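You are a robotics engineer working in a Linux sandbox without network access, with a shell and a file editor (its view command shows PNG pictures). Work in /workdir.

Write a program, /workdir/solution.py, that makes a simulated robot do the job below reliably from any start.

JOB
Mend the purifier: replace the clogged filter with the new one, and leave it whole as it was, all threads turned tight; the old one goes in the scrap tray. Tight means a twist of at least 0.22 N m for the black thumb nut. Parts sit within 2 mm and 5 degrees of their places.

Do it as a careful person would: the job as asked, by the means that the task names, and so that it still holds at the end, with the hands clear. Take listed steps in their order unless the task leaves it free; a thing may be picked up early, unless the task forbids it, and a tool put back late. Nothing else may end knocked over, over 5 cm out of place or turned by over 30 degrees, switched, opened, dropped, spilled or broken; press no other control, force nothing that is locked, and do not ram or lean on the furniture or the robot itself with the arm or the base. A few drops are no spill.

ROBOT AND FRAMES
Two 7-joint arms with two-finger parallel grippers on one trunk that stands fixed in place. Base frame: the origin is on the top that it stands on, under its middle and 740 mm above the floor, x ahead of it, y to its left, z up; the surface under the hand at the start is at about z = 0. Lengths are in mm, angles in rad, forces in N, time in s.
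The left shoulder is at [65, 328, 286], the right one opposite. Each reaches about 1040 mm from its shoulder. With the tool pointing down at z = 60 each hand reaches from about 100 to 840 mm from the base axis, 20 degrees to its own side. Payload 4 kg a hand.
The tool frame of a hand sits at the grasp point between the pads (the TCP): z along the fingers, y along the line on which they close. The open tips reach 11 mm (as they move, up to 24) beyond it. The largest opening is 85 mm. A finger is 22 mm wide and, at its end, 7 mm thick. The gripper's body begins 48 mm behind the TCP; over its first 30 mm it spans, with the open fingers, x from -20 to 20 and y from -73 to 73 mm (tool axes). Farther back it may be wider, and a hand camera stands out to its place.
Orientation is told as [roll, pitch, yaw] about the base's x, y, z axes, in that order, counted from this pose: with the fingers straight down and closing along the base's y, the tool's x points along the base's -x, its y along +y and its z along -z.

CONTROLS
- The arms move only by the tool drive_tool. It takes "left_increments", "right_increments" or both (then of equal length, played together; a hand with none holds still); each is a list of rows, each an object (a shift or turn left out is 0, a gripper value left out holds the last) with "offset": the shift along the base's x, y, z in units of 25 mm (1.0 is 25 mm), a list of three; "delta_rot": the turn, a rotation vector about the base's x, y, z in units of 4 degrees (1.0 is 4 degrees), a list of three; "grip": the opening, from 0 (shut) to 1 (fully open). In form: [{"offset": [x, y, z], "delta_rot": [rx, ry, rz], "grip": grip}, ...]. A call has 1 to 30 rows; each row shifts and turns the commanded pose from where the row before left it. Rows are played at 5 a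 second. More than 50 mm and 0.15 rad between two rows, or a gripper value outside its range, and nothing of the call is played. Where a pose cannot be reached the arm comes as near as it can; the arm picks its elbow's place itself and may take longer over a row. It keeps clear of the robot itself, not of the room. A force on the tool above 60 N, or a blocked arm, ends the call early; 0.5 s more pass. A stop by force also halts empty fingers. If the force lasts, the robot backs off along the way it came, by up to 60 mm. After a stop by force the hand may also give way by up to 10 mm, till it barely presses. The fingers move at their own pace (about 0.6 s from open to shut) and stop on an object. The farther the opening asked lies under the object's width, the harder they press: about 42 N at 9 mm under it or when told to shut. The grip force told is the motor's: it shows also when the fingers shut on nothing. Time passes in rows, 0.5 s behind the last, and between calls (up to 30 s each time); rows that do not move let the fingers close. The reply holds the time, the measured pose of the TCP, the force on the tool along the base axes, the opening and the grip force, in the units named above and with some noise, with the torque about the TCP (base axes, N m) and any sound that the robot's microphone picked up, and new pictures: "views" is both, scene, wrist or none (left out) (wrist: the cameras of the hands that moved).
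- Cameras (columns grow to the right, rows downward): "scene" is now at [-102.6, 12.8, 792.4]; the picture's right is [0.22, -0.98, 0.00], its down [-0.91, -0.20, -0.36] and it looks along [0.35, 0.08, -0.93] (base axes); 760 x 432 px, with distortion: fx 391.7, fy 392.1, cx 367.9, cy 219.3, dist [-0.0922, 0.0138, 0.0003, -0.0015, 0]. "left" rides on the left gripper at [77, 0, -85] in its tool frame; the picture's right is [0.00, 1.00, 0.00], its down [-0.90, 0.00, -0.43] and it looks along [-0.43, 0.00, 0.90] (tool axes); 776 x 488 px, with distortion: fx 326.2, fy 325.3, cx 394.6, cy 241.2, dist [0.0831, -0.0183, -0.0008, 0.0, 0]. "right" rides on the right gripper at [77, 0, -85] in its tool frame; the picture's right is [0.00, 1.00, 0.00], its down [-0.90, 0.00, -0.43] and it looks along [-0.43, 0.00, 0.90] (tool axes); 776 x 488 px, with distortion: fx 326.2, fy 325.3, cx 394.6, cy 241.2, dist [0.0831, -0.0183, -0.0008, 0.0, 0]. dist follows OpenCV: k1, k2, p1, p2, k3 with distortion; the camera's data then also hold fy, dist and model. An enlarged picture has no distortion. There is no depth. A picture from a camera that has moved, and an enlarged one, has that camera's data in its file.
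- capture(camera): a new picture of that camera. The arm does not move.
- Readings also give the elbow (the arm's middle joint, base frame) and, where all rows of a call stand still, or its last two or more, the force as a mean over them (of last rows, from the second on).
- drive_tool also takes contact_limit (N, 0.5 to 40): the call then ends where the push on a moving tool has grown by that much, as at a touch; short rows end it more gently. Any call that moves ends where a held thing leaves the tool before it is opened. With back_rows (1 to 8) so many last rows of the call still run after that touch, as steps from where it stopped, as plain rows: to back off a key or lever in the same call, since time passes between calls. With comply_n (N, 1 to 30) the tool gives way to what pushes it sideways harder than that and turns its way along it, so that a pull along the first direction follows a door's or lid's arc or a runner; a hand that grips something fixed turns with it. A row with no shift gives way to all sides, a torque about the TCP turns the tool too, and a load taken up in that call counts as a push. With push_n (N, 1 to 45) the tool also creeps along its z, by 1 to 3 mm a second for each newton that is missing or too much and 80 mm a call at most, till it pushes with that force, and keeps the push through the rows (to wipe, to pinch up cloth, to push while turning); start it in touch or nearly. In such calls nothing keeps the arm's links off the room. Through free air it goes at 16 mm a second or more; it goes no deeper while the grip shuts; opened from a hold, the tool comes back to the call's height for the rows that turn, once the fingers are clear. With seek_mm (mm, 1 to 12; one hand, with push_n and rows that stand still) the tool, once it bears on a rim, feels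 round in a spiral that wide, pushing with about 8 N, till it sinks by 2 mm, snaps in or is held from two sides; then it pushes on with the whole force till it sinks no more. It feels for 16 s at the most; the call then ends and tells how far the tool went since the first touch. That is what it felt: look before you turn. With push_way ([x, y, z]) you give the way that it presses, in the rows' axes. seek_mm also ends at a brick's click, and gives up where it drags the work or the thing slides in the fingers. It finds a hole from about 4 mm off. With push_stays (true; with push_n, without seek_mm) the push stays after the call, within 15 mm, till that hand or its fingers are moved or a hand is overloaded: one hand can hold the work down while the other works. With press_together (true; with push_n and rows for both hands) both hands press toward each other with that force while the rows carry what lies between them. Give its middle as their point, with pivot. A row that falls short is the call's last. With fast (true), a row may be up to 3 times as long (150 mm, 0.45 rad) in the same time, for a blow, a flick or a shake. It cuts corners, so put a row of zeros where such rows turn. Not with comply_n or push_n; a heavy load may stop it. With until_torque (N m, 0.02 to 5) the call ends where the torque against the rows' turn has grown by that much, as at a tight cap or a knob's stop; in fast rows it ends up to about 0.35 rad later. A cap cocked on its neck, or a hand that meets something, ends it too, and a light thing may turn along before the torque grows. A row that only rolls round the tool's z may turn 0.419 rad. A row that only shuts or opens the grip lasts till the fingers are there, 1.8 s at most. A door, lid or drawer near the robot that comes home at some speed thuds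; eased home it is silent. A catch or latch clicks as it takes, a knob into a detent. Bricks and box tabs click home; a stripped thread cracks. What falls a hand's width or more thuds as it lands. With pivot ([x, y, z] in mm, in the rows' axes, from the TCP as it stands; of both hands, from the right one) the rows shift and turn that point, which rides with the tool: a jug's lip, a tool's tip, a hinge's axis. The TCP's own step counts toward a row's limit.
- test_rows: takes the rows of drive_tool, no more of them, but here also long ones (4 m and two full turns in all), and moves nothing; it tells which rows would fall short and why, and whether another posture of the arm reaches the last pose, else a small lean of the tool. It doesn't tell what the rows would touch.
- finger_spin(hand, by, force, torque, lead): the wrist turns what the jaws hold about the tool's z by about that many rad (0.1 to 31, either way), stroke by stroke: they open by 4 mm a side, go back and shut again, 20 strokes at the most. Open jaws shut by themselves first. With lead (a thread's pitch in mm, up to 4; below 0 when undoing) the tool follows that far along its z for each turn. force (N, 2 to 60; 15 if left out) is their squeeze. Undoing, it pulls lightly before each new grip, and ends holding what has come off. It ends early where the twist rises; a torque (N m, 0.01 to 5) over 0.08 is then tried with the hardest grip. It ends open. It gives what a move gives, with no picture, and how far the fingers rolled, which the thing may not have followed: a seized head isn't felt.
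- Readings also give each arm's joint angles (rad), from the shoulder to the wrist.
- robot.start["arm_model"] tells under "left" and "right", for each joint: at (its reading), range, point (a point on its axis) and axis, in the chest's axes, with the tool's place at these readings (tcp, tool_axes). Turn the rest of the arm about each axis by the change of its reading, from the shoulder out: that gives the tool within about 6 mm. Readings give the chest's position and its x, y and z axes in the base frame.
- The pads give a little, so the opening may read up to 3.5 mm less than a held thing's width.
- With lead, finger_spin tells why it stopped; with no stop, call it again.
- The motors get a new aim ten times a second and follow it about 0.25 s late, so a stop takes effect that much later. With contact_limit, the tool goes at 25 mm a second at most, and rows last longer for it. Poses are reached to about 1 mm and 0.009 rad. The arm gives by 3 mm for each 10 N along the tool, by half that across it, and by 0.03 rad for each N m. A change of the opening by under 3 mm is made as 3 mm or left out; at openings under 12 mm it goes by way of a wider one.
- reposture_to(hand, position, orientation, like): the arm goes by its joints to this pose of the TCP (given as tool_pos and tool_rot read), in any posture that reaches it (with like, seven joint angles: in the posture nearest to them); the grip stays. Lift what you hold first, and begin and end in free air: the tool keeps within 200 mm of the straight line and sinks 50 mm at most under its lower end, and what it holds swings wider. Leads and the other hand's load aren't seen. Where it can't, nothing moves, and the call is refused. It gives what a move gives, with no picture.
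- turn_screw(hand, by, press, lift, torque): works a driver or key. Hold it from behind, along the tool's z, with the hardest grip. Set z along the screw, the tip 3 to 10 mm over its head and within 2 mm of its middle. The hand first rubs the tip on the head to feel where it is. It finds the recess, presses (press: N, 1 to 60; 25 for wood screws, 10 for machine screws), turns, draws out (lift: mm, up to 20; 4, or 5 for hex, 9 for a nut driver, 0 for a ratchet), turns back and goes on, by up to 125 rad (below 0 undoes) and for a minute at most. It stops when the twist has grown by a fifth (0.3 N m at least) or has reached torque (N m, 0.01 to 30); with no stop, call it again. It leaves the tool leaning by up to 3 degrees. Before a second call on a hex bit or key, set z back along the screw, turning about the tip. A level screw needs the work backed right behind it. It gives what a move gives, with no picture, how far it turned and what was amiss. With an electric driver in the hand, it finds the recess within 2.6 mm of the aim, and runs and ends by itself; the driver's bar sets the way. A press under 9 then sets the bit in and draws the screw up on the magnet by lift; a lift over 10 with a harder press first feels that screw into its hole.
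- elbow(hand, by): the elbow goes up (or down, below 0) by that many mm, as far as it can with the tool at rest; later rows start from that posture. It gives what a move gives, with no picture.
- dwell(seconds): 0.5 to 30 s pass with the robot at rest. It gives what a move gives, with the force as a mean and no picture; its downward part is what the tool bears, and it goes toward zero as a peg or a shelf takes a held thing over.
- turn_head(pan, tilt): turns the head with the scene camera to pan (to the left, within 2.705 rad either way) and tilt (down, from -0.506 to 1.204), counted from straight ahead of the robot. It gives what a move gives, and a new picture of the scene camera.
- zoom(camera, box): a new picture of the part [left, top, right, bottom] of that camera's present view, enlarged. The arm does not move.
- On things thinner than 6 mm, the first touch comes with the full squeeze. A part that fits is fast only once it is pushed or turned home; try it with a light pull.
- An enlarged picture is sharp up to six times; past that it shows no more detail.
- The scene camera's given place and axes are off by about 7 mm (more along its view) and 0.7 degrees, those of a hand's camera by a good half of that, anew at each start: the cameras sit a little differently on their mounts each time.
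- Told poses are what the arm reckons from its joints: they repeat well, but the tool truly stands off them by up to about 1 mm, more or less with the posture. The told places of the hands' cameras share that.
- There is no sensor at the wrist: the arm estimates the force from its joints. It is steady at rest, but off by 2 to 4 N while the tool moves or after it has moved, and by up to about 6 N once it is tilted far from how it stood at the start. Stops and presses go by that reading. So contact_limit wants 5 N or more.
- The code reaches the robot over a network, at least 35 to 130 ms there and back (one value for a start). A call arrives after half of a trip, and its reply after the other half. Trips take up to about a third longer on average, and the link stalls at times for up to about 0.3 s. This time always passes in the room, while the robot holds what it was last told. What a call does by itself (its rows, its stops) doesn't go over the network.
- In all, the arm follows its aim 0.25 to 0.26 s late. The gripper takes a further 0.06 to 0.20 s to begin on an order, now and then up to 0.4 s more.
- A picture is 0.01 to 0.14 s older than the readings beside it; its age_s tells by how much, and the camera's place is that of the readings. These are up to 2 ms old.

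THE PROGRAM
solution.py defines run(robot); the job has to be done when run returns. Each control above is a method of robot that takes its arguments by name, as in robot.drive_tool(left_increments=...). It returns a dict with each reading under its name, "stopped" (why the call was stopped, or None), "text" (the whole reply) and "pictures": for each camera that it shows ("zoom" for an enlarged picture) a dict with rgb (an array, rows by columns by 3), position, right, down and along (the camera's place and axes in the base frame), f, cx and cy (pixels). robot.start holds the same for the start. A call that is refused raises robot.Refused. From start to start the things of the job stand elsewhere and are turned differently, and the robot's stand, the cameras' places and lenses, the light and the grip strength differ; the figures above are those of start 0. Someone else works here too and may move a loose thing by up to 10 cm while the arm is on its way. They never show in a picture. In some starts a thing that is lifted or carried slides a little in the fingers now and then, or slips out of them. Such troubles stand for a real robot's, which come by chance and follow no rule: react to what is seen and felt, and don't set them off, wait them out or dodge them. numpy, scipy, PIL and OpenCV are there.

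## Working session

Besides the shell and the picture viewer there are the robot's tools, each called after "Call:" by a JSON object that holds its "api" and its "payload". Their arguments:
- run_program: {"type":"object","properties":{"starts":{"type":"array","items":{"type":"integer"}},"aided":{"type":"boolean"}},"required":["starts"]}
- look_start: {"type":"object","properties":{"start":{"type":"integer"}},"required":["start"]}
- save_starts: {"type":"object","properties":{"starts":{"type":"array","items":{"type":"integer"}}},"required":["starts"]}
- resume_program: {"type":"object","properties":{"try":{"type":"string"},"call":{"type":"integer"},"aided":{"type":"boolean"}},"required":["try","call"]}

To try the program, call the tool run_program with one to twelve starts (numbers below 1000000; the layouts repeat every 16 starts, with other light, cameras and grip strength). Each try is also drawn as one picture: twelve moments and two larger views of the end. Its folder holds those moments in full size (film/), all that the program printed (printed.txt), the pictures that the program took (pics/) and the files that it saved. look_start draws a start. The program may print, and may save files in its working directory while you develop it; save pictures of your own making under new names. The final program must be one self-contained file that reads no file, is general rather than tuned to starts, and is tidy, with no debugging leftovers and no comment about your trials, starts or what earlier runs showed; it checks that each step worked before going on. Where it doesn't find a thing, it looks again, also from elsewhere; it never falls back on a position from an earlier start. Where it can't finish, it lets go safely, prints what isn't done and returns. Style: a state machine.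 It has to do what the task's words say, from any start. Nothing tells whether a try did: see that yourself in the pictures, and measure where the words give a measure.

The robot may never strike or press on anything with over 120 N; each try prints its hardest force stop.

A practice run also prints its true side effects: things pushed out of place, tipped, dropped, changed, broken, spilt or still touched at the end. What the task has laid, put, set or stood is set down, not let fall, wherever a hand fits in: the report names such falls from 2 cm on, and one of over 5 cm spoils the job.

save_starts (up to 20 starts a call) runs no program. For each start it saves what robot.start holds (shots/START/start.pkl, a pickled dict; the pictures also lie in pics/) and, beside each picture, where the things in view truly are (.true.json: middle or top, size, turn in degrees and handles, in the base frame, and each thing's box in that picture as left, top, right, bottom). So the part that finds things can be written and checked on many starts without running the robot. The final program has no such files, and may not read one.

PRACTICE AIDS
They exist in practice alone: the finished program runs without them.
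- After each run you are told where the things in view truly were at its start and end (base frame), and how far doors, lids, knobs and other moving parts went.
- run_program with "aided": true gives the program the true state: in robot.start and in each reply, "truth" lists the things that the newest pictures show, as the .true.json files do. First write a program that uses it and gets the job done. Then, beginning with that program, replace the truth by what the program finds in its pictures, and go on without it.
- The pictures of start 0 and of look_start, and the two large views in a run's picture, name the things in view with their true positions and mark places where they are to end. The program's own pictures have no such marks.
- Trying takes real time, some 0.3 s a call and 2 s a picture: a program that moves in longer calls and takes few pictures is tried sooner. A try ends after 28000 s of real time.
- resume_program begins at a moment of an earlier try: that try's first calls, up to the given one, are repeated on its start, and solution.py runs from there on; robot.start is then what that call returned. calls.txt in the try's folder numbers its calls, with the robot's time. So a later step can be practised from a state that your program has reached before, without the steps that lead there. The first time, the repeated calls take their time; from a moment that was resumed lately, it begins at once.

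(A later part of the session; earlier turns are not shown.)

```bash
cd /workdir; cat src/d_room.py src/e_arm.py
```

```text
# ---------------------------------------------------------------- the room

def tool_axes(poses):
    """Tool axes of poses, each given as [x, y, z, yaw, lean about the closing axis]."""
    poses = np.asarray(poses)
    matrices = Rotation.from_euler("yz", poses.reshape(-1, 5)[:, [4, 3]]).as_matrix()
    return (matrices @ TOOL_DOWN).reshape(*poses.shape[:-1], 3, 3)


def finger_reach(gap):
    """How far the fingertips stand beyond the grasp point."""
    return 25.0 - gap ** 2 / 640


def hand_balls(gap):
    """Balls that cover the hand, its camera and the wrist: x, y, z in the tool's axes, and radius."""
    half, tip = gap / 2, finger_reach(gap)
    finger = np.array([[6, half + 3, tip - 5, 5], [-6, half + 3, tip - 5, 5], [0, half + 7, tip - 22, 11],
                       [0, half + 11, -25, 15], [0, 0.4 * half + 38, -60, 20]])
    body = [[78, 0, -95, 30], [0, 0, -90, 44], [0, 0, -140, 46], [0, 0, -195, 48], [0, 0, -250, 48],
            [0, 0, -310, 52]]
    return np.vstack([finger, finger * [1, -1, 1, 1], body])


class Room:
    """Where the table is bare, and what the hand has to keep clear of."""

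    STEP, LAYER = 4.0, 14.0
    REACH = 520.0
    CENTRE = np.array([150.0, 0.0, 0.0])
    CLUTTER_FOOT, CLUTTER_SLOPE, CLUTTER_TOP, CLUTTER_MARGIN = 40.0, 3.2, 280.0, 5.0

    def __init__(self, view, places, shoulders):
        """Map the table from a view of the scene; `places` tells where the job's things are."""
        self.places = places
        self.posts = [(np.zeros(3), 46.0, 230.0), (230 * UP, 40.0, 900.0)]    # foot, radius, top
        self.posts += [(shoulder * FLAT, 48.0, 330.0) for shoulder in shoulders]
        self.grid = level_grid(self.CENTRE, self.REACH, self.STEP)
        for thing, place in places.items():
            rim = (thing.outline(place, view.origin)[0] - place.position) * FLAT * 1.2 + place.position * FLAT
            view.hide(np.vstack([rim, rim + (thing.top(place) + 8) * UP]))
        view.hide(places[HOUSING].position + 110 * UP + 30 * circle(12))
        pixels = view.project(self.grid)
        known = cv2.remap(view.hidden, pixels.astype(np.float32), None, cv2.INTER_NEAREST) > 0
        for foot, radius, _ in self.posts:
            if foot[2] == 0:
                view.hide(np.vstack([foot + (radius + 12) * circle(12) + z * UP for z in (0, 330)]))
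        visible = view.sample(pixels)[1]
        samples = [view.sample(view.project(self.grid + offset))[0] for offset in 1.4 * circle(4)]
        colours = cv2.GaussianBlur(np.mean(samples, 0), (0, 0), 0.7)
        light = colours.mean(-1)
        change = np.hypot(*np.gradient(np.log(light + 0.05), self.STEP))
        plain = visible & (change < 0.011) & (np.ptp(colours, axis=-1) < 0.18 * light)
        labels, _ = ndimage.label(ndimage.binary_opening(plain, iterations=2))
        beside = labels[ndimage.binary_dilation(known, iterations=4) & (labels > 0)]
        counts = np.bincount(beside, minlength=1)
        table = np.isin(labels, np.flatnonzero(counts > 0.15 * counts.max())) & (labels > 0)
        level = np.median(light[table]) if table.any() else 1.0
        bare = self.opened(self.closed(table | known, 10), 10)
        tall = self.opened(self.closed(visible & ~bare & (light > 0.6 * level), 30), 30) & ~bare
        self.bare_depth = self.depth(bare) - self.depth(~bare)
        self.clutter_distance = self.distance_from_clutter(tall, view.origin)

    def shift(self, offset):
        self.grid = self.grid + offset

    def distance_from_clutter(self, tall, eye):
        """Distances, layer by layer, from what fills the cells that tall things hide from the eye.

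        Such things are taken to rise steeply from the edge that faces the eye.
        """
        away = (self.grid - eye) * FLAT
        away /= length(away)[..., None] + 1e-9
        heights = np.arange(0, 2 * self.CLUTTER_TOP, self.LAYER)
        setbacks = np.maximum(heights - self.CLUTTER_FOOT, 0) / self.CLUTTER_SLOPE
        filled = np.dstack([tall & (self.at(1.0 * tall, self.grid - setback * away) > 0.5) for setback in setbacks])
        filled[..., heights > self.CLUTTER_TOP] = False
        filled[0, 0, 0] = True
        return ndimage.distance_transform_edt(~filled, (self.STEP, self.STEP, self.LAYER))

    def depth(self, mask):
        """How far each cell lies inside the mask."""
        return ndimage.distance_transform_edt(mask) * self.STEP

    def opened(self, mask, radius):
        return self.depth(self.depth(mask) <= radius) <= radius

    def closed(self, mask, radius):
        return ~self.opened(~mask, radius)

    def at(self, field, points):
        cells = (points - self.grid[0, 0]) / [self.STEP, self.STEP, self.LAYER]
        return ndimage.map_coordinates(field, np.moveaxis(cells, -1, 0)[:field.ndim], order=1, mode="nearest")

    def clearance(self, poses, gap, worked_on=()):
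        """The least distance between the hand at each pose and anything but the parts worked on."""
        hand = hand_balls(gap)
        balls = poses[..., None, :3] + np.einsum("...ij,bj->...bi", tool_axes(poses), hand[:, :3])
        height = balls[..., 2]
        gaps = [self.at(self.clutter_distance, balls) - self.CLUTTER_MARGIN]
        for foot, radius, top in self.posts:
            aside = length((balls - foot) * FLAT) - radius
            gaps.append(np.maximum(aside, np.maximum(height - top, foot[2] - height)))
        blocks = [(thing.distance(place, balls), thing.top(place), thing is TRAY)
                  for thing, place in self.places.items() if thing not in worked_on]
        blocks.append((length((balls - self.places[HOUSING].position) * FLAT) - ROD_RADIUS, ROD_TOP, False))
        for aside, top, hollow in blocks:
            aside = np.abs(aside + 2) - 2 if hollow else aside
            gaps.append(np.hypot(np.maximum(aside, 0), np.maximum(height - top, 0)))
        gaps.append(np.where(hand[:, 3] >= 20, height, np.inf))
        return (np.min(gaps, 0) - hand[:, 3]).min(-1)

    def parking_spots(self, part, shoulder):
        """Bare spots for a part: first those that are roomy, handy for an arm and near the purifier."""
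        points = self.grid[::3, ::3].reshape(-1, 3)
        free = [self.at(self.bare_depth, points) - 10, self.at(self.clutter_distance, points) - 35]
        free += [length(points - foot) - radius - 30 for foot, radius, _ in self.posts]
        apart = {thing: thing.distance(place, points) for thing, place in self.places.items() if thing is not part}
        free = np.min(free + list(apart.values()), 0) - part.radius
        way = length(points - self.places[HOUSING].position)
        merit = np.minimum(free, 50) - 0.12 * way
        merit -= 0.5 * np.maximum(np.abs(length(points - shoulder * FLAT) - 460) - 170, 0)
        for thing, distance in apart.items():
            if isinstance(thing, Part):
                merit -= 0.5 * np.maximum(80 + part.radius - distance, 0)
        merit[(free < 12) | (way > 380)] = -np.inf
        while merit.max() > -np.inf:
            spot = points[merit.argmax()]
            yield spot
            merit[length(points - spot) < 45] = -np.inf

    def lookouts(self, start):
        """Points from above which all of the bare table can be seen, the nearest first."""
        points = self.grid[20::45, 20::45].reshape(-1, 3)
        points = points[self.at(self.bare_depth, points) > -60]
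        return sorted(points, key=lambda point: length(point - start * FLAT))


# ---------------------------------------------------------------- moving

class Setback(Exception):
    """A step did not work; the state machine recovers and takes it up again."""


class NoWay(Setback):
    """This arm cannot get there."""


@dataclass
class Station:
    """A point on which a spot of the hand, or of its load, is to come down."""
    point: np.ndarray
    spot: tuple = (0.0, 0.0, 0.0)   # in the tool's axes
    gap: float = 85.0               # of the fingers there
    worked_on: tuple = ()           # things that the hand is meant to come close to
    roll: float = None              # the last joint's angle there, if it matters

    def pose(self, yaw, lean):
        """The hand's pose there, or one for each of several yaws."""
        poses = np.stack(np.broadcast_arrays(*self.point, yaw, lean), -1)
        poses[..., :3] -= tool_axes(poses) @ self.spot
        return poses


@dataclass
class Load:
    """A part in the fingers."""
    part: Part
    middle: np.ndarray      # in the tool's axes
    slant: float            # the lean of the hand at which it is upright
    tilt: float             # at which it is to be set down

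    @property
    def lean(self):
        """Of the hand, for setting it down."""
        return self.slant + self.tilt

    def place(self, pose):
        """Where it is when the hand is at this pose."""
        return Place(pose[:3] + tool_axes(pose) @ self.middle, pose[3], pose[4] - self.slant)


def pad_spot(part):
    """The point midway between the ends of the pads, in the tool's axes, when they hold that part."""
    return 0.0, 0.0, finger_reach(2 * part.radius) - 11.0


def raised(pose, height):
    """The same pose at another height."""
    return np.concatenate([pose[:2], [height], pose[3:]])


def rows_through(poses):
    """One row of drive_tool for each step from pose to pose."""
    axes = Rotation.from_matrix(tool_axes(poses))
    turns = np.degrees((axes[1:] * axes[:-1].inv()).as_rotvec()) / 4
    shifts = np.diff(np.asarray(poses)[:, :3], axis=0) / 25
    return [{"offset": shift.tolist(), "delta_rot": turn.tolist()} for shift, turn in zip(shifts, turns)]


class Arm:
    """One arm with its hand and camera. Poses are [x, y, z, yaw, lean]."""

    TRAVEL = 165.0          # the grasp point's height between places, at which a part clears the rod
    WRIST = 310.0           # from the grasp point back to the wrist
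    FULL_OPENING = 85.0

    def __init__(self, robot, side):
        self.robot, self.side = robot, side
        self.sign = 1 if side == "right" else -1
        model = robot.start["arm_model"][side]
        self.shoulder = np.array([*model["point"][0][:2], 0.0]) + robot.start["chest position"]
        self.mount = None       # the error of its camera's told place, once that is measured
        self.load = None
        self.idle_twist = 0.0   # what the torque about the vertical reads with the fingers empty
        self.reading = robot.start
        self.aim = self.pose
        self.forget_aim()

    # what the arm tells

    def read(self, name):
        return np.array(self.reading[f"{self.side}_{name}"], float)

    @property
    def gap(self):
        return float(self.read("finger_gap"))

    @property
    def pose(self):
        _, pitch, yaw = self.read("tool_rot")
        return np.append(self.read("tool_pos"), [yaw, pitch])

    @property
    def twist(self):
        """The torque with which the hand turns something clockwise."""
        return self.read("moment")[2] - self.idle_twist

    def forget_aim(self):
        """Take the measured pose for the commanded one, after a move that ended on its own."""
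        self.aim, self.aim_roll = self.aim + self.offset(), self.read("tool_rot")[0]

    def spans(self, part):
        return abs(self.gap - 2 * part.radius + 0.7) < 3.5

    def call(self, control, **arguments):
        """Use a control that moves the arm; gives why it was stopped, if it was."""
        self.reading = getattr(self.robot, control)(**arguments)
        stopped = self.reading["stopped"]
        if self.read("grasp_force") < 2:
            self.idle_twist += 0.08 * self.twist
        if self.load and (not self.spans(self.load.part) or "left the tool" in (stopped or "")):
            part, self.load = self.load.part, None
            self.forget_aim()
            raise Setback(f"the {part.name} has slipped out of the fingers")
        return stopped

    def look(self):
        """A view from the hand's camera, with the fingers and their load left out of account."""
        view = View(self.robot.capture(camera=self.side)["pictures"][self.side], self.mount)
        axes, half, tip = tool_axes(self.pose), self.gap / 2, finger_reach(self.gap)
        for side in (-1, 1):
            corners = [[x, side * y, z] for x in (-14, 14)
                       for y, z in ((half - 2, tip), (half + 10, tip), (half - 2, -40), (half + 45, -40))]
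            view.hide(self.pose[:3] + np.array(corners) @ axes.T)
        if self.load:
            self.check_load(view)
            view.hide_part(self.load.part, self.load.place(self.pose))
        return view

    def check_load(self, view):
        """See whether the load has slid or turned in the fingers, and if so take that into account."""
        load, held = self.load, self.load.place(self.pose)
        starts = [replace(held, position=held.position - slide * UP) for slide in (0, 4, 8, 12)]
        seen = max((fit(view, load.part, start, np.array([2.0, 2.0, 3.0, 1e-3, 0.08])) for start in starts),
                   key=lambda place: place.support)
        strayed = length(seen.position - held.position) > 2.5 or abs(seen.tilt - held.tilt) > 0.08
        if self.mount is not None and seen.support > LEAST_SUPPORT and strayed:
            load.middle = (seen.position - self.pose[:3]) @ tool_axes(self.pose) * [1, 0, 1]
            load.slant = self.pose[4] - seen.tilt

    # plain moves

    def drive(self, poses, opening=None, **options):
        """Play one row for each pose; gives why the move ended early, if it did."""
        rows = rows_through([self.aim, *poses])
        level = -math.degrees(self.aim_roll) / 4 * turning(self.aim[3], self.aim[4])[:, 0]
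        rows[0]["delta_rot"] = (rows[0]["delta_rot"] + level).tolist()
        if opening is not None:
            rows[0]["grip"] = min(opening / self.FULL_OPENING, 1.0)
        for first in range(0, len(rows), 30):
            stopped = self.call("drive_tool", **{f"{self.side}_increments": rows[first:first + 30]}, **options)
            if stopped:
                self.forget_aim()
                return stopped
        self.aim, self.aim_roll = np.array(poses[-1], float), 0.0
        return None

    def steps_to(self, waypoints, stride):
        """Poses along the waypoints, at most a stride apart, easing out at the end."""
        chain = np.array([self.aim, *waypoints])
        legs = np.diff(chain, axis=0)
        lengths = np.maximum(length(legs[:, :3]) / stride, length(legs[:, 3:]) / 0.125) + 1e-6
        marks = np.append(0.0, np.cumsum(lengths))
        whole = math.ceil(marks[-1])
        stops = np.linspace(0, marks[-1], whole + 1)[1:]
        if whole > 1:
            stops = np.insert(stops, -1, marks[-1] * (1 - 0.3 / whole))
        return np.stack([np.interp(stops, marks, column) for column in chain.T], 1)

    def move(self, *waypoints, opening=None, stride=28.0):
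        """Go through free air, and make sure that the hand arrived."""
        poses = self.steps_to(waypoints, stride)
        for leg in np.array_split(poses, math.ceil(len(poses) / 9)):
            stopped = self.drive(leg, opening)
            if stopped or length(self.offset()[:3]) > 8 or length(self.offset()[3:]) > 0.08:
                self.forget_aim()
                raise Setback(f"the {self.side} hand did not arrive ({stopped or 'it fell short'})")
            self.tuck_elbow()

    def tuck_elbow(self):
        """Raise the elbow if it has swung outward, as it does when the hand rolls; a wall may be close."""
        outward = self.sign * np.cross(self.wrist_offset(self.aim), UP)
        swing = (self.read("elbow") - self.shoulder) @ outward / length(outward)
        if self.aim[2] > self.TRAVEL - 10 and not -120 < swing < 55:
            if self.call("elbow", hand=self.side, by=400):
                self.forget_aim()

    def offset(self):
        """How far the hand stands off its aim."""
        offset = self.pose - self.aim
        offset[3] = wrapped(offset[3])
        return offset

    def settle(self, pose):
        """Go to a nearby pose and trim the hand's place to within a fraction of a millimetre."""
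        self.move(pose, stride=20.0)
        for _ in range(3):
            if length(self.offset()[:2]) < 0.5 and abs(self.offset()[2]) < 0.8:
                break
            self.aim[:3] += 0.6 * self.offset()[:3]
            self.move(pose)

    def rise(self, height=TRAVEL):
        if self.aim[2] < height - 1:
            self.move(raised(self.aim, height), stride=25.0)

    def feel_down(self, height, limit):
        """Sink to a height, slowly at the end; gives whether something was touched on the way."""
        start = self.aim[2]
        slow = max(min(start - height, 18.0), 0.1)
        heights = np.concatenate([np.arange(start, height + slow, -5.0)[1:],
                                  np.linspace(height + slow, height, math.ceil(slow / 2.5) + 1)])
        return bool(self.drive([raised(self.aim, z) for z in heights], contact_limit=limit))

    def grip(self, opening):
        self.drive([self.aim], opening)

    def park(self):
        """Go up and fold the arm away over its own side."""
        self.drive(self.steps_to([raised(self.aim, max(self.aim[2], 400.0))], 35.0))
        self.call("reposture_to", hand=self.side, position=(self.shoulder + [340, 0, 330]).tolist(),
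                  orientation=[0.0, 0.5, math.pi], like=[0.0, -0.15, 0.0, 1.1, 0.0, 1.7, 0.0])
        self.forget_aim()
        self.grip(20.0)

    # planning

    def wrist_offset(self, poses):
        return poses[..., :3] - self.WRIST * tool_axes(poses)[..., 2] - self.shoulder

    def within_reach(self, poses):
        """Whether the wrist is neither too far nor so near that the elbow has to stand out."""
        offset = self.wrist_offset(poses)
        return (length(offset) > 246) & (length(offset) < 710) & (length(offset * FLAT) > 200)

    def wrist_roll(self, poses):
        """The last joint's angle, about, at poses that are reached from the present one."""
        here, there = self.wrist_offset(self.aim), self.wrist_offset(poses)
        swing = np.arctan2(there[..., 1], there[..., 0]) - math.atan2(here[1], here[0])
        return self.read("joint angles")[6] + self.sign * (poses[..., 3] - self.aim[3] - swing)

    def clearance(self, room, poses, gap, worked_on=()):
        """The hand's clearance in the room and from the other arm, which stands upright on its shoulder."""
        hand = hand_balls(gap)
        balls = poses[..., None, :3] + np.einsum("...ij,bj->...bi", tool_axes(poses), hand[:, :3])
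        other = length((balls - self.shoulder * [1, -1, 1]) * FLAT) - hand[:, 3] - 52
        return np.minimum(room.clearance(poses, gap, worked_on), other.min(-1))

    def stances(self, room, station, yaw, lean):
        """Poses at a station as (cost, pose), leaving out those that cannot work. Without a yaw, any will do."""
        if yaw is None:
            yaws = self.aim[3] + np.arange(-28, 29) * math.radians(15)
        else:
            yaws = self.aim[3] + wrapped(yaw - self.aim[3]) + np.array([-2, 0, 2]) * math.pi
        poses = station.pose(yaws, lean)
        rise = np.maximum(self.TRAVEL - poses[0, 2], 0)
        shaft = np.array([poses + [0, 0, share * rise, 0, 0] for share in (0.0, 0.2, 0.5, 1.0)])
        free = self.clearance(room, shaft, station.gap, station.worked_on).min(0)
        stretch = length(self.wrist_offset(shaft))
        roll = self.wrist_roll(poses)
        cost = (np.maximum(30 - free, 0) / 8 + np.maximum(8 - free, 0) + np.maximum(285 - stretch.min(0), 0) / 12
                + 2 * np.maximum(np.abs(roll) - 2, 0) + 4 * abs(lean) + 3 * lean ** 2)
        if station.roll is not None:
            cost += 3 * np.abs(roll - station.roll)
        usable = (free > 0) & self.within_reach(shaft).all(0) & (np.abs(roll) < 2.8)
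        return list(zip(cost[usable], poses[usable]))

    def routes(self, room, start, goal, gap):
        """Lists of waypoints that lead to a pose through clear air: a few that differ, the best first."""
        share = np.linspace(0, 1, 6)[1:, None]
        points = level_grid(np.array([250.0, 0.0, 0.0]), 270, 90.0).reshape(-1, 3)
        vias = [(start + goal) / 2]
        for point, lift, turn in itertools.product(points, (0.0, 120.0), (0.0, 0.5, 1.0)):
            vias.append([*point[:2], vias[0][2] + lift, *(start + turn * (goal - start))[3:]])
        vias = np.array(vias)
        paths = np.concatenate([start + share * (vias - start)[:, None],
                                vias[:, None] + share * (goal - vias)[:, None]], 1)
        free = self.clearance(room, paths[:, :-1], gap)
        stretch = length(self.wrist_offset(paths))
        cost = (length((vias - start)[:, :3]) + length((goal - vias)[:, :3])) / 100
        cost += (np.maximum(45 - free, 0) ** 2).sum(1) / 400 + np.maximum(290 - stretch, 0).sum(1) / 30
        cost[(free.min(1) < 0) | ~self.within_reach(paths).all(1)] = np.inf
        for _ in range(3):
            best = cost.argmin()
            if cost[best] < np.inf:
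                yield list(paths[best])
            cost[length((vias - vias[best])[:, :3]) < 100] = np.inf

    def can_follow(self, waypoints):
        rows = rows_through([self.aim, *waypoints])
        return "fall short" not in self.robot.test_rows(**{f"{self.side}_increments": rows})["text"]

    def way_to(self, room, station, pose, before=()):
        """Waypoints to above a pose at a station, tested down to that pose itself; or None."""
        above = raised(pose, max(pose[2], self.TRAVEL))
        for route in self.routes(room, before[-1] if before else self.aim, above, station.gap):
            if self.can_follow([*before, *route, pose]):
                return route
        return None

    def approach(self, room, station, grasps=((None, 0.0, 0.0),), onward=None):
        """Go above a station, in a stance that also lets the hand go on to the onward one.

        Each grasp gives a yaw (or None), a lean, and the lean for later; gives that of the one chosen.
        """
        choices = []
        for yaw, lean, later in grasps:
            seconds = self.stances(room, onward, None, later) if onward else [(6 * later ** 2, None)]
            for (cost, first), (more, second) in itertools.product(self.stances(room, station, yaw, lean), seconds):
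                turn = abs(first[3] - self.aim[3]) + (abs(second[3] - first[3]) if onward else 0)
                choices.append((cost + more + 0.25 * turn, first, second, later))
        failed, ways = [], {}
        for _, first, second, later in sorted(choices, key=lambda choice: choice[0]):
            if any(pose is not None and length((pose - bad)[3:] * [1, 3]) < 0.3 and length((pose - bad)[:3]) < 20
                   for bad in failed for pose in (first, second)):
                continue
            if len(failed) > 30:
                break
            if tuple(first) not in ways:
                ways[tuple(first)] = self.way_to(room, station, first)
            way = ways[tuple(first)]
            if way is None:
                failed.append(first)
            elif onward and not self.way_to(room, onward, second, [*way, first, way[-1]]):
                failed.append(second)
            else:
                self.move(*way, opening=None if self.load else station.gap)
                return later
        raise NoWay(f"no way for the {self.side} hand to {np.round(station.point).tolist()}")
```

```bash
cd /workdir; cat src/f_bench.py src/g_worker.py
```

```text
# ---------------------------------------------------------------- keeping track of things

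class Missing(Setback):
    """A thing is not where it was thought to be."""

    def __init__(self, thing):
        super().__init__(f"the {thing.name} is not in sight")
        self.thing = thing


class Bench:
    """What is known of where the job's things are."""

    def __init__(self):
        self.places = {}                        # a part that is lost or in the fingers has none
        self.stack = [OLD_FILTER, GUARD, NUT]   # what sits on the rod, from below

    def off_rod(self, points):
        return length((points - self.places[HOUSING].position) * FLAT)

    def note(self, thing, place):
        """Enter a thing's place; what sits on the rod goes along with the housing."""
        if thing is HOUSING:
            for part in self.stack:
                if part in self.places:
                    self.places[part].position += place.position - self.places[HOUSING].position
                else:
                    self.places[part] = part.resting(place.position, part.seat)
        elif thing in PARTS:
            self.forget(thing)
            if place.upright and self.off_rod(place.position) < 9:
                self.stack.append(thing)
        self.places[thing] = place

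    def forget(self, part):
        self.places.pop(part, None)
        if part in self.stack:
            self.stack.remove(part)

    def floor(self, part, points):
        """The height at which the part would rest over each point."""
        heights = np.zeros(points.shape[:-1])
        for slab in (TRAY, HOUSING):
            if slab in self.places:
                heights = np.where(slab.distance(self.places[slab], points) < 0, slab.floor, heights)
        return np.where(part is NUT and self.off_rod(points) < 9, (NUT.seat + THREAD_TOP) / 2, heights)

    def lies_in(self, part, slab):
        return slab.distance(self.places[slab], self.places[part].position) < 0

    def sightings(self, view, thing, centre, reach, attitudes=None):
        """The places near the centre at which a view shows a thing, leaving out those of other parts."""
        if thing.tint:
            return find(view, thing, centre, reach)
        places = find(view, thing, centre, reach, attitudes or thing.attitudes,
                      lambda points: self.floor(thing, points))
        rivals = [part for part in PARTS if part is not thing and part in self.places
                  and not (part in self.stack and (thing is NUT or thing.radius > part.radius))]
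        return [place for place in places
                if all(part.distance(self.places[part], place.position) > 0 for part in rivals)]

    def observe(self, view, thing):
        """Find a thing in a view near where it was thought to be; gives how far off it is."""
        before = self.places[thing]
        for reach in (16.0, 130.0):
            places = self.sightings(view, thing, before.position, reach, [(before.yaw, before.tilt)])
            if places and (reach > 16 or length(places[0].position - before.position) < reach):
                break
        if not places:
            raise Missing(thing)
        way = length((places[0].position - before.position) * FLAT)
        if way > 4 or places[0].support > 0.75 or thing is not HOUSING:
            self.note(thing, places[0])
        return way

    def nut_height(self, view):
        """How high the nut's underside is on the rod; None if the view does not show it there."""
        starts = [NUT.resting(self.places[HOUSING].position, height) for height in (90, 94, 98, 102)]
        seen = max((fit(view, NUT, start, np.array([0.3, 0.3, 4.0, 1e-3, 1e-3])) for start in starts),
                   key=lambda place: place.support)
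        return NUT.underside(seen) if seen.support > LEAST_SUPPORT else None


# ---------------------------------------------------------------- handling things

class Worker:
    """Finds, takes and puts the parts, with one arm at a time."""

    LEANS = (0.0, 0.18, -0.18, 0.35, -0.35, 0.5, 0.65, 0.8)
    TIPPING_LEANS = (-0.72, -0.55, -0.33)   # from which a quarter turn keeps the hand off the table

    def __init__(self, robot):
        self.robot = robot
        self.arms = [Arm(robot, side) for side in ("left", "right")]    # the main one first
        self.bench = Bench()
        self.places = self.bench.places
        self.room = None
        self.scene_offset = np.zeros(3)     # what the scene camera's told place is off by
        self.shifted = set()                # pairs of an arm and a part that it has moved to get at it

    # looking

    def scene(self, pan=0.0, tilt=1.204):
        view = View(self.robot.turn_head(pan=pan, tilt=tilt)["pictures"]["scene"])
        view.origin = view.origin + self.scene_offset
        return view

    def map_room(self):
        """With both arms out of the way, find the things in the scene and map the table round them."""
        for arm in self.arms:
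            arm.park()
        first = self.scene()
        others = (self.scene(pan, tilt) for pan, tilt in ((0.5, 1.15), (-0.5, 1.15), (0.0, 0.95)))
        for view in itertools.chain([first], others):
            for thing in (HOUSING, TRAY, NEW_FILTER):
                if thing not in self.places and (thing is HOUSING or HOUSING in self.places):
                    for place in self.bench.sightings(view, thing, Room.CENTRE, 380, [(0.0, 0.0)])[:1]:
                        self.bench.note(thing, place)
            if all(thing in self.places for thing in (HOUSING, TRAY, NEW_FILTER)):
                break
        if HOUSING not in self.places:
            raise Setback(f"the {HOUSING.name} is not in sight")
        self.room = Room(first, self.places, [arm.shoulder for arm in self.arms])
        self.arms.sort(key=lambda arm: arm.shoulder[1] * self.places[HOUSING].position[1])

    def measure(self):
        """Learn how the hand's camera sits, and just where the purifier is, by views from several sides."""
        arm, views, places = self.arm, [], []
        for roll, height in ((-1.7, 240.0), (-1.7, 170.0), (0.0, 200.0), (1.7, 170.0), (1.7, 240.0)):
            middle = self.places[HOUSING].position
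            arm.approach(self.room, Station(middle + height * UP, roll=roll), self.grasps(self.LEANS[:6]))
            views.append(arm.look())
            found = find(views[-1], HOUSING, middle, 130)
            if not found:
                raise Missing(HOUSING)
            place = fit(views[-1], HOUSING, found[0], np.array([8.0, 8.0, 8.0, 0.3, 1e-3]))
            if places:
                place.yaw = places[0].yaw + wrapped(place.yaw - places[0].yaw, math.pi / 2)
            places.append(place)
            if length(found[0].position - middle) > 30:
                self.bench.note(HOUSING, found[0])
        mount, place, worst = calibrate(views, places)
        if worst > 1.0:
            raise Setback("the views of the purifier disagree")
        offset = place.position - self.places[HOUSING].position
        if all(each.mount is None for each in self.arms) and length(offset) < 30:
            self.scene_offset = offset
            self.room.shift(offset)
            for other in self.places.values():
                other.position = other.position + offset
        arm.mount = mount
        self.bench.note(HOUSING, place)

    def observe(self, thing):
        """Look at a thing from where the hand is; gives how far it is from where it was thought to be."""
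        return self.bench.observe(self.arm.look(), thing)

    def search_views(self):
        """Views of more and more of the table, each with the middle and reach of what it covers."""
        arm = self.arm
        start = arm.aim[:3].copy()
        yield arm.look(), start, 200.0
        arm.park()
        yield self.scene(), Room.CENTRE, 440.0
        for point in self.room.lookouts(start):
            try:
                arm.approach(self.room, Station(point + 230 * UP), self.grasps(self.LEANS[:4]))
            except NoWay:
                continue
            yield arm.look(), point, 200.0

    def confirm(self, thing, point):
        """The thing's place, if views from two sides agree that it is near a point."""
        arm, sightings = self.arm, []
        for roll in (-1.5, 1.5):
            arm.approach(self.room, Station(point * FLAT + Arm.TRAVEL * UP, roll=roll), self.grasps(self.LEANS))
            sightings.append(self.bench.sightings(arm.look(), thing, point, 40.0))
            if not sightings[-1]:
                return None
        apart = 6.0 if arm.mount is not None else 16.0
        pairs = [(one, other) for one, other in itertools.product(*sightings)
                 if length(one.position - other.position) < apart
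                 and (abs if thing.reversible else float)(one.axis @ other.axis) > 0.95]
        if not pairs:
            return None
        one, other = max(pairs, key=lambda pair: pair[0].support + pair[1].support)
        return replace(other, position=(one.position + other.position) / 2)

    def look_for(self, thing):
        """Search for a thing till close views bear it out."""
        tried = []
        for view, centre, reach in self.search_views():
            points = [place.position for place in self.bench.sightings(view, thing, centre, reach)
                      if self.room.at(self.room.clutter_distance, place.position[None]) > 0]
            fresh = (point for point in points if all(length(point - other) > 25 for other in tried))
            for point in itertools.islice(fresh, 3):
                tried.append(point)
                with contextlib.suppress(NoWay):
                    place = self.confirm(thing, point)
                    if place:
                        return self.bench.note(thing, place)
        raise NoWay(f"the {self.arm.side} hand has not found the {thing.name}")

    def change_hands(self):
        self.arm.park()
        self.arm = self.arms[self.arm is self.arms[0]]
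        if self.arm.mount is None:
            with contextlib.suppress(NoWay):
                self.measure()

    # taking

    @staticmethod
    def grasps(leans, yaws=(None,)):
        """Grasps in which the hand keeps its lean."""
        return [(yaw, lean, lean) for yaw in yaws for lean in leans]

    def tipping_grasps(self, place):
        """Grasps from which a quarter turn of the hand brings a part nearer to upright."""
        ahead, behind = (place.yaw, place.yaw + math.pi) if place.lying else (None, None)
        return ([(ahead, lean + LYING, lean) for lean in self.TIPPING_LEANS]
                + [(behind, lean, lean + LYING) for lean in self.TIPPING_LEANS])

    def station_at(self, part, place, leaning=False):
        """Where the pads take a part at a place. The corners of leaning pads reach lower."""
        along = max(part.bite, 18.0 if leaning else 0.0) - part.height / 2
        point = place.position + along * place.axis * (1 if place.upright or place.lying else -1)
        on_rod = self.bench.off_rod(point) < 9
        return Station(point, pad_spot(part), part.opening, (part, HOUSING, *self.bench.stack) if on_rod else (part,))

    def close_in(self, thing, approach):
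        """Go above a thing, and again if it turns out to have moved; gives what `approach` gave."""
        for _ in range(4):
            chosen = approach()
            if self.observe(thing) < 12:
                return chosen
        raise Setback(f"the {thing.name} does not stay put")

    def take(self, part, grasps, onward=None):
        """Pick up a part, in a stance from which the hand can go on to the onward station."""
        arm = self.arm
        later = self.close_in(HOUSING if part in self.bench.stack else part, lambda: arm.approach(
            self.room, self.station_at(part, self.places[part]), grasps, onward))
        for close in (False, True):
            place, (yaw, lean) = self.places[part], arm.aim[3:]
            yaw += wrapped(place.yaw - yaw, math.pi) if place.lying else 0.0
            station = self.station_at(part, place, max(abs(lean), abs(later)) > 0.1 or not place.upright)
            pose = station.pose(yaw, lean)
            arm.settle(raised(pose, pose[2] + part.top(place) + 22 - station.point[2]))
            if not close and self.observe(part) > 8:
                raise Setback(f"the {part.name} has moved")
        if arm.feel_down(pose[2], 10.0):
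            raise Setback(f"something is in the way round the {part.name}")
        self.lift(part, place, later)

    def lift(self, part, place, later):
        """Shut the fingers on a part and raise it; `later` is the hand's lean for setting it down."""
        arm = self.arm
        arm.grip(0.0)
        if not arm.spans(part):
            raise Setback(f"the {part.name} is not in the fingers")
        pose = arm.pose
        slant = pose[4] - place.tilt * (-1 if place.lying and math.cos(place.yaw - pose[3]) < 0 else 1)
        middle = (place.position - pose[:3]) @ tool_axes(pose) * [1, 0, 1]
        arm.load = Load(part, middle, slant, round((later - slant) / LYING) * LYING)
        self.bench.forget(part)
        arm.rise()

    # putting

    def station_for_load(self, point, floor, worked_on=()):
        load = self.arm.load
        middle = load.part.resting(point, floor, tilt=load.tilt).position
        return Station(middle, load.middle, load.part.opening, worked_on)

    def load_height(self):
        load = self.arm.load
        return load.part.underside(load.place(self.arm.pose))

    def lower(self, floor, limit=7.0):
        """Sink till the load rests; gives how far above the floor that is."""
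        arm = self.arm
        if not arm.feel_down(arm.aim[2] - (self.load_height() - floor) - 8, limit):
            arm.look()
            if not arm.feel_down(arm.aim[2] - 12, limit):
                raise Setback(f"nothing bears the {arm.load.part.name}")
        return self.load_height() - floor

    def release(self):
        """Let go of the resting load and go up; gives the part."""
        arm, load = self.arm, self.arm.load
        place = load.place(arm.pose)
        floor = self.bench.floor(load.part, place.position)
        self.bench.note(load.part, load.part.resting(place.position, floor, place.yaw, load.tilt))
        arm.load = None
        arm.grip(min(load.part.opening, 2 * load.part.radius + 16))
        arm.rise()
        return load.part

    def set_aside(self):
        """Put the load down on a free spot of the table."""
        arm = self.arm
        for spot in itertools.islice(self.room.parking_spots(arm.load.part, self.arms[0].shoulder), 12):
            try:
                arm.approach(self.room, self.station_for_load(spot, 0.0), self.grasps([arm.load.lean]))
            except NoWay:
                continue
            arm.look()
            arm.move(self.station_for_load(spot, 30.0).pose(arm.aim[3], arm.load.lean))
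            if self.lower(0.0) < 8:
                self.observe(self.release())
                return
            arm.rise()
        raise NoWay(f"no room for the {arm.load.part.name}")

    def empty_hand(self):
        if self.arm.load:
            self.set_aside()

    def shift(self, part):
        """Move a part to a free spot, as it stands or lies."""
        place = self.places[part]
        self.take(part, self.grasps(self.LEANS, (place.yaw, place.yaw + math.pi) if place.lying else (None,)))
        self.set_aside()

    def take_or_shift(self, part, grasps, onward=None):
        """Take a part; where it is awkward to get at, only move it to a handier spot."""
        try:
            if self.arm.mount is None:
                raise NoWay(f"the {self.arm.side} hand cannot get to the purifier")
            self.take(part, grasps, onward)
        except NoWay:
            if (self.arm, part) in self.shifted:
                raise
            self.shift(part)
            self.shifted.add((self.arm, part))

    def fetch(self, part, home):
        """Get a part into the fingers, upright and in a grasp that serves for putting it on its home."""
        arm = self.arm
        for _ in range(8):
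            if arm.load and arm.load.part is part and arm.load.tilt == 0:
                return
            if arm.load:
                self.set_aside()
            elif not self.places[part].upright:
                self.take_or_shift(part, self.tipping_grasps(self.places[part]))
                self.empty_hand()
            else:
                floor = THREAD_TOP if part is NUT else home.floor
                onward = self.station_at(part, part.resting(self.places[home].position, floor))
                self.take_or_shift(part, self.grasps(self.LEANS), onward)
        raise Setback(f"the {part.name} does not come upright")

    def bring(self, part, home, floor, clear):
        """Carry a part to where its underside hangs at the height `clear` over the middle of its home."""
        arm = self.arm
        self.fetch(part, home)
        worked_on = (HOUSING, *self.bench.stack) if home is HOUSING else ()
        self.close_in(home, lambda: arm.approach(
            self.room, self.station_for_load(self.places[home].position, floor, worked_on),
            self.grasps([arm.load.lean])))
        arm.settle(self.station_for_load(self.places[home].position, clear).pose(arm.aim[3], arm.load.lean))

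    def put_on_rod(self, part):
        """Put a part down over the rod, and see that it is there."""
        arm = self.arm
        floor = THREAD_TOP if part is NUT else part.seat
        self.bring(part, HOUSING, floor, ROD_TOP + 16)
        if self.lower(floor) > 2.5 and self.lower(floor, 11.0) > 2.5:
            arm.drive([arm.aim] * 2, push_n=10.0, push_way=[0, 0, -1], seek_mm=5.0)
            arm.forget_aim()
            arm.look()
            if self.load_height() - floor > 3.0 and self.lower(floor) > 3.0:
                raise Setback(f"the {part.name} does not go down over the rod")
        self.release()
        view = arm.look()
        self.bench.observe(view, HOUSING)
        self.bench.observe(view, part)

    def straddle_nut(self):
        """Bring the open fingers round the nut on the rod, with the hand straight and free to roll."""
        def station():
            seat = NUT.resting(self.places[HOUSING].position, NUT.seat + 2.5)
            return replace(self.station_at(NUT, seat), roll=0.0)

        arm = self.arm
        if arm.mount is None:
            raise NoWay(f"the {arm.side} hand cannot get to the purifier")
        self.close_in(HOUSING, lambda: arm.approach(self.room, station()))
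        pose = station().pose(arm.aim[3], 0.0)
        arm.settle(raised(pose, pose[2] + 26))
        if arm.feel_down(pose[2], 10.0):
            raise Setback("something is in the way round the nut")
        return pose
```

```bash
cd /workdir; cat src/h_task.py; cat dev/debug.py dev/build.sh dev/show.sh
```

```text
# ---------------------------------------------------------------- the job

class State(Enum):
    SURVEY = "find the purifier"
    UNDO_NUT = "undo the thumb nut"
    LIFT_GUARD = "take the guard off"
    SCRAP_OLD_FILTER = "put the clogged filter in the scrap tray"
    FIT_NEW_FILTER = "put the new filter on"
    FIT_GUARD = "put the guard back"
    FIT_NUT = "put the thumb nut back"
    RUN_NUT_DOWN = "run the thumb nut down its thread"
    TIGHTEN = "turn the thumb nut tight"
    WITHDRAW = "take the hand clear"
    DONE = "done"
    RECOVER = "recover from a setback"
    SEARCH = "find what is missing"
    CLEAR_AWAY = "move a stray part out of the way"
    GIVE_UP = "let go safely"


class Jammed(Setback):
    """The nut has to come off and go on again."""


class Mender(Worker):
    """The state machine. Each state is a method of its name, which gives the next state."""

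    PATIENCE = 7        # setbacks at any one step
    TWIST = 0.45        # N m aimed at: the 0.22 that the job asks, and more than the reading can be off by
    SLIP_TWIST = 0.32   # N m that will do if the fingers slip round the nut at that, stroke after stroke

    def __init__(self, robot):
        super().__init__(robot)
        self.setback = None
        self.doubted = None     # a slab that is not at its noted place
        self.setbacks = Counter()
        self.scrapped = self.nut_down = self.nut_tight = False

    def run(self):
        state = State.SURVEY
        while state is not State.DONE:
            try:
                state = getattr(self, state.name.lower())()
            except Exception as setback:    # whatever went wrong, the hand is not to be left in the work
                print(f"Setback while trying to {state.value}: {setback}")
                self.setback = setback
                self.setbacks[state] += 1
                state = State.RECOVER if self.setbacks[state] < self.PATIENCE else State.GIVE_UP

    def due(self):
        """The state that the facts call for."""
        if all(arm.mount is None for arm in self.arms):
            return State.SURVEY
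        if self.missing():
            return State.SEARCH
        if self.strays():
            return State.CLEAR_AWAY
        return self.step_due()

    def step_due(self):
        stack = self.bench.stack
        if stack != ASSEMBLY[:len(stack)]:
            return {NUT: State.UNDO_NUT, GUARD: State.LIFT_GUARD}.get(stack[-1], State.SCRAP_OLD_FILTER)
        if not self.scrapped:
            return State.SCRAP_OLD_FILTER
        if stack == [NEW_FILTER] and not self.filter_centred():
            return State.FIT_NEW_FILTER
        if stack != ASSEMBLY:
            return (State.FIT_NEW_FILTER, State.FIT_GUARD, State.FIT_NUT)[len(stack)]
        return State.WITHDRAW if self.nut_tight else State.TIGHTEN if self.nut_down else State.RUN_NUT_DOWN

    def missing(self):
        held = self.arm.load and self.arm.load.part
        return [thing for thing in (HOUSING, *PARTS, TRAY)
                if thing is self.doubted or (thing not in self.places and thing is not held)]

    def strays(self):
        """Parts that have ended up on the housing or in the tray, where they do not belong."""
        return [part for part in PARTS if part in self.places and part not in self.bench.stack
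                and (self.bench.lies_in(part, HOUSING) or (part is not OLD_FILTER and self.bench.lies_in(part, TRAY)))]

    def filter_centred(self):
        return self.bench.off_rod(self.places[NEW_FILTER].position) < 1.4

    # the steps of the job

    def survey(self):
        if self.room is None:
            self.map_room()
        self.measure()
        return self.due()

    def undo_nut(self):
        self.nut_down = self.nut_tight = False
        pose = self.straddle_nut()
        self.twist_nut(0.5)
        if "come off" not in self.spin_nut(pose, -1, force=25.0):
            raise Setback("the nut does not come off")
        drawn_up = self.arm.pose[2] - pose[2] - 1.0
        self.lift(NUT, NUT.resting(self.arm.pose[:3], THREAD_TOP + drawn_up), 0.0)
        self.set_aside()
        return self.due()

    def lift_guard(self):
        self.empty_hand()
        self.shift(GUARD)
        return self.due()

    def scrap_old_filter(self):
        try:
            self.bring(OLD_FILTER, TRAY, TRAY.floor, TRAY.rim + 20)
            if self.lower(TRAY.floor) > 8:
                raise Setback("something is in the way in the tray")
            self.observe(self.release())
        except NoWay:
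            if OLD_FILTER not in self.places or not self.bench.lies_in(OLD_FILTER, TRAY):
                raise
        self.scrapped = self.bench.lies_in(OLD_FILTER, TRAY)
        if not self.scrapped:
            raise Setback("the clogged filter is not in the tray")
        return self.due()

    def fit_new_filter(self):
        self.put_on_rod(NEW_FILTER)
        if not self.filter_centred():
            raise Setback("the new filter sits off the middle")
        return self.due()

    def fit_guard(self):
        self.put_on_rod(GUARD)
        return self.due()

    def fit_nut(self):
        self.put_on_rod(NUT)
        return self.due()

    def run_nut_down(self):
        self.spin_nut(self.straddle_nut(), 1, force=12.0, torque=0.08)
        rolled = self.arm.reading["fingers rolled"]
        if not self.nut_is_down():
            raise Setback("the nut has stopped short") if rolled > 1.0 else Jammed("the nut binds")
        self.nut_down = True
        return self.due()

    def tighten(self):
        self.straddle_nut()
        twists = []
        while max(twists, default=0.0) < self.TWIST and sum(twist > self.SLIP_TWIST for twist in twists) < 3:
            if len(twists) >= 2 + 4 * any(twist > self.SLIP_TWIST for twist in twists):
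                self.nut_down = False
                raise Setback("the nut still turns easily")
            twists.append(self.twist_nut(-0.7))
        if not self.nut_is_down():
            raise Jammed("the nut is tight before it is down")
        print(f"The thumb nut took a twist of about {max(twists):.2f} N m.")
        self.nut_tight = True
        return self.due()

    def withdraw(self):
        self.arm.rise(260.0)
        print("The purifier is mended.")
        return State.DONE

    # the nut on its thread

    def spin_nut(self, pose, way, **options):
        """Spin the nut down (1) or up (-1), centred at the pose, till something stops that; gives what did."""
        arm = self.arm
        for _ in range(12):
            arm.settle(np.append(pose[:3], [arm.aim[3], 0.0]))
            stopped = arm.call("finger_spin", hand=arm.side, by=12.5 * way, lead=THREAD_PITCH * way, **options)
            arm.forget_aim()
            if stopped:
                return stopped
        raise Jammed("the nut spins without end")

    def twist_nut(self, angle):
        """Turn the nut step by step till it is tight, at most by the angle; gives the highest twist.

        The hand presses down meanwhile, so that the purifier does not turn along.
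        """
        arm = self.arm
        start, readings, twist = arm.aim.copy(), [0.0, 0.0], 0.0
        arm.grip(0.0)
        if not arm.spans(NUT):
            raise Missing(NUT)
        for turn in np.linspace(0, angle, round(abs(angle) / 0.05) + 1):
            if arm.drive([start + [0, 0, 0, turn, 0]] * 2, push_n=8.0):
                raise Setback("the hand was stopped at the nut")
            readings.append(arm.twist)
            twist = max(twist, np.mean(readings[-3:]))
            if twist >= self.TWIST:
                break
        arm.drive([raised(arm.aim, start[2] + 5)], NUT.opening)
        arm.forget_aim()
        arm.settle(start)
        return twist

    def nut_is_down(self):
        """Go up and see whether the nut is down on the guard."""
        self.arm.rise()
        view = self.arm.look()
        self.bench.observe(view, HOUSING)
        height = self.bench.nut_height(view)
        if height is None:
            raise Missing(NUT)
        return height < NUT.seat + 3.5

    # mishaps

    def recover(self):
        arm, setback = self.arm, self.setback
        if isinstance(setback, Missing):
            if setback.thing in PARTS:
                self.bench.forget(setback.thing)
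            else:
                self.doubted = setback.thing
        self.setback = None
        self.get_clear()
        if isinstance(setback, NoWay):
            self.empty_hand()
            self.change_hands()
        return State.UNDO_NUT if isinstance(setback, Jammed) else self.due()

    def get_clear(self):
        arm = self.arm
        arm.forget_aim()
        if not arm.load and arm.aim[2] < Arm.TRAVEL - 15:
            arm.grip(arm.gap + 12)
        arm.rise()

    def search(self):
        self.empty_hand()
        self.look_for(self.missing()[0])
        self.doubted = None
        return self.due()

    def clear_away(self):
        self.empty_hand()
        self.shift(self.strays()[0])
        return self.due()

    def give_up(self):
        steps = list(State)
        undone = steps[steps.index(self.step_due()):steps.index(State.WITHDRAW)]
        print("Not done:", "; ".join(step.value for step in undone) or State.WITHDRAW.value)
        for way_out in (self.get_clear, self.empty_hand, self.set_down_here, self.get_clear):
                way_out()
        return State.DONE

    def set_down_here(self):
        """Set the load, if there is one, on whatever is under it."""
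        if self.arm.load:
            self.lower(0.0)
            self.release()


def run(robot):
    Mender(robot).run()


# ======================= development wrapper (not part of the final program)
import pickle as _pk, time as _time, traceback as _tb
_LOG=open('log.txt','w'); _DATA=[]; _Q=[]; _M=[None]
_NAMES={HOUSING:'blue purifier housing',TRAY:'scrap tray',NUT:'black thumb nut',GUARD:'steel filter guard',OLD_FILTER:'clogged filter',NEW_FILTER:'new filter'}
_SH={'blue purifier housing':'H','black thumb nut':'N','steel filter guard':'G','clogged filter':'O','new filter':'F','scrap tray':'T'}
def _log(*a): _print(*a,file=_LOG,flush=True)
_print=print
def print(*a,**k):
    import sys
    e=sys.exc_info()[1]
    if e is not None and not isinstance(e,Setback): _log(_tb.format_exc())
    _log('PRINT',*a); _print(*a,**k)
def _n(v): return '['+' '.join(f'{x:g}' for x in np.round(v,2))+']'
class _Spy:
    def __init__(s,r): s._r=r; s.start=r.start; s.Refused=r.Refused; s.n=0; s.truth={}; s.side='right'
    def __getattr__(s,name):
        def f(**k):
            try: rep=getattr(s._r,name)(**k)
            except s.Refused as e: _log('REFUSED',name,e); raise
            s.n+=1
            a={x:(f'{len(v)}r' if x.endswith('increments') else v) for x,v in k.items() if x not in('hand','like','orientation','position')}
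            s.side=side=k.get('hand') or ('left' if 'left_increments' in k else 'right' if 'right_increments' in k else s.side)
            if name=='test_rows': _log(s.n,'  test',rep['text'][:130].replace('\n',' ') if 'fall short' in rep['text'] else 'ok')
            elif name in('capture','zoom','turn_head'):
                s.truth={t['name']:t for t in rep.get('truth') or []}
                _log(s.n,name[:4],' '.join(f"{_SH[n]}{_n(t['centre'][:2])}z{t['foot_top_z'][0]:.0f}y{t['yaw']:.0f}"+(f"TILT{t['tilt']}" if t['tilt'] else '') for n,t in s.truth.items() if n in _SH))
            else:
                g=lambda x:rep[side+'_'+x]
                _Q.append((s.n,name,side,g('joint angles'),g('elbow'),g('tool_pos'),g('tool_rot'),rep['stopped']))
                _log(s.n,f"t{rep['time_s']:.0f}",name[:6],side[0],' '.join(f'{x}={v}' for x,v in a.items()).replace(side+'_increments=',''),_n(g('tool_pos')),_n(g('tool_rot')),'F',_n(g('contact_force')),'Mz',g('moment')[2],'gap',g('finger_gap'),'q7',round(g('joint angles')[6],1),'E',_n(np.round(g('elbow'))),rep.get('fingers rolled',''),('STOP '+rep['stopped'][:150]) if rep['stopped'] else '',('SOUND '+rep['text'][rep['text'].index('sound'):][:60]) if 'sound' in rep['text'] else '')
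            return rep
        return f
_find=find
def find(view,thing,centre,reach,*a,**k):
    t0=_time.time(); P=_find(view,thing,centre,reach,*a,**k); t=_M[0].robot.truth.get(_NAMES[thing]); p=P[0] if P else None
    err=None if (p is None or t is None) else _n(np.round(p.position-np.array(t['centre'])*(FLAT if thing.tint else 1),1))
    _log('   FIND',thing.name,f'r{reach:.0f}','none' if p is None else f'{_n(np.round(p.position,1))} yaw {math.degrees(p.yaw):.0f} tilt {math.degrees(p.tilt):.0f} sup {p.support:.2f} n{len(P)}','err',err,f'{_time.time()-t0:.1f}s')
    _DATA.append(dict(n=_M[0].robot.n,thing=thing.name,centre=np.array(centre),reach=reach,truth=t,all=_M[0].robot.truth,mount=_M[0].arm.mount,hidden=np.packbits(view.hidden),cam=view.told_origin))
    return P
_cal=calibrate
def calibrate(v,p):
    r=_cal(v,p); _log('   CAL',np.round(r[0][:3],1),np.round(np.degrees(r[0][3:]),2),np.round(r[1].position,1),round(r[2],2)); return r
_cl=Arm.check_load
def _check_load(s,view):
    a=(s.load.middle.copy(),s.load.slant); _cl(s,view); t=_M[0].robot.truth.get(_NAMES[s.load.part])
    _log('   LOAD',s.load.part.name,'CHANGED '+_n(s.load.middle-a[0])+f' {s.load.slant-a[1]:.2f}' if (s.load.middle!=a[0]).any() else '','err',t and _n(np.round(s.load.place(s.pose).position-t['centre'],1)),t and t['tilt'])
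Arm.check_load=_check_load
def _traced(cls,name):
    f=getattr(cls,name)
    def g(s,*a,**k):
        r=f(s,*a,**k); _log('   RES',name,r if r is None else round(float(r),2)); return r
    setattr(cls,name,g)
_traced(Bench,'nut_height'); _traced(Worker,'lower'); _traced(Bench,'observe')
def _wrap(name):
    f=getattr(Mender,name)
    def g(s): _log('=====',name,[p.name for p in s.bench.stack]); return f(s)
    setattr(Mender,name,g)
for _s in State:
    if _s is not State.DONE: _wrap(_s.name.lower())
def _setup(m): pass
def run(robot):
    m=_M[0]=Mender(_Spy(robot))
    try: _setup(m); m.run()
    except Exception: _log(_tb.format_exc()); _print(_tb.format_exc()[-700:])
    _pk.dump(_DATA,open('finds.pkl','wb')); _pk.dump(_Q,open('joints.pkl','wb'))
    if m.room is not None: _pk.dump(dict(grid=m.room.grid[0,0],bare=m.room.bare_depth.astype('f2'),clutter=m.room.clutter_distance[...,0].astype('f2')),open('room.pkl','wb'))
#!/bin/bash
# build.sh [debug|final] [extra files]
cd /workdir; m=$1; shift
cat src/[a-y]_*.py > solution.py
[ "$m" = debug ] && cat dev/debug.py "$@" >> solution.py
python -m py_compile solution.py && wc -l solution.py
#!/bin/bash
for d in "$@"; do echo "## $d $(grep -cE '^[0-9]' $d/log.txt) calls"; grep -E "PRINT|REFUSED|CHANGED|Traceback|Error|FIND.*r130 none|TILT|SOUND|nut_height" $d/log.txt | cut -c1-200 | uniq | head -${N:-25}; done
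```

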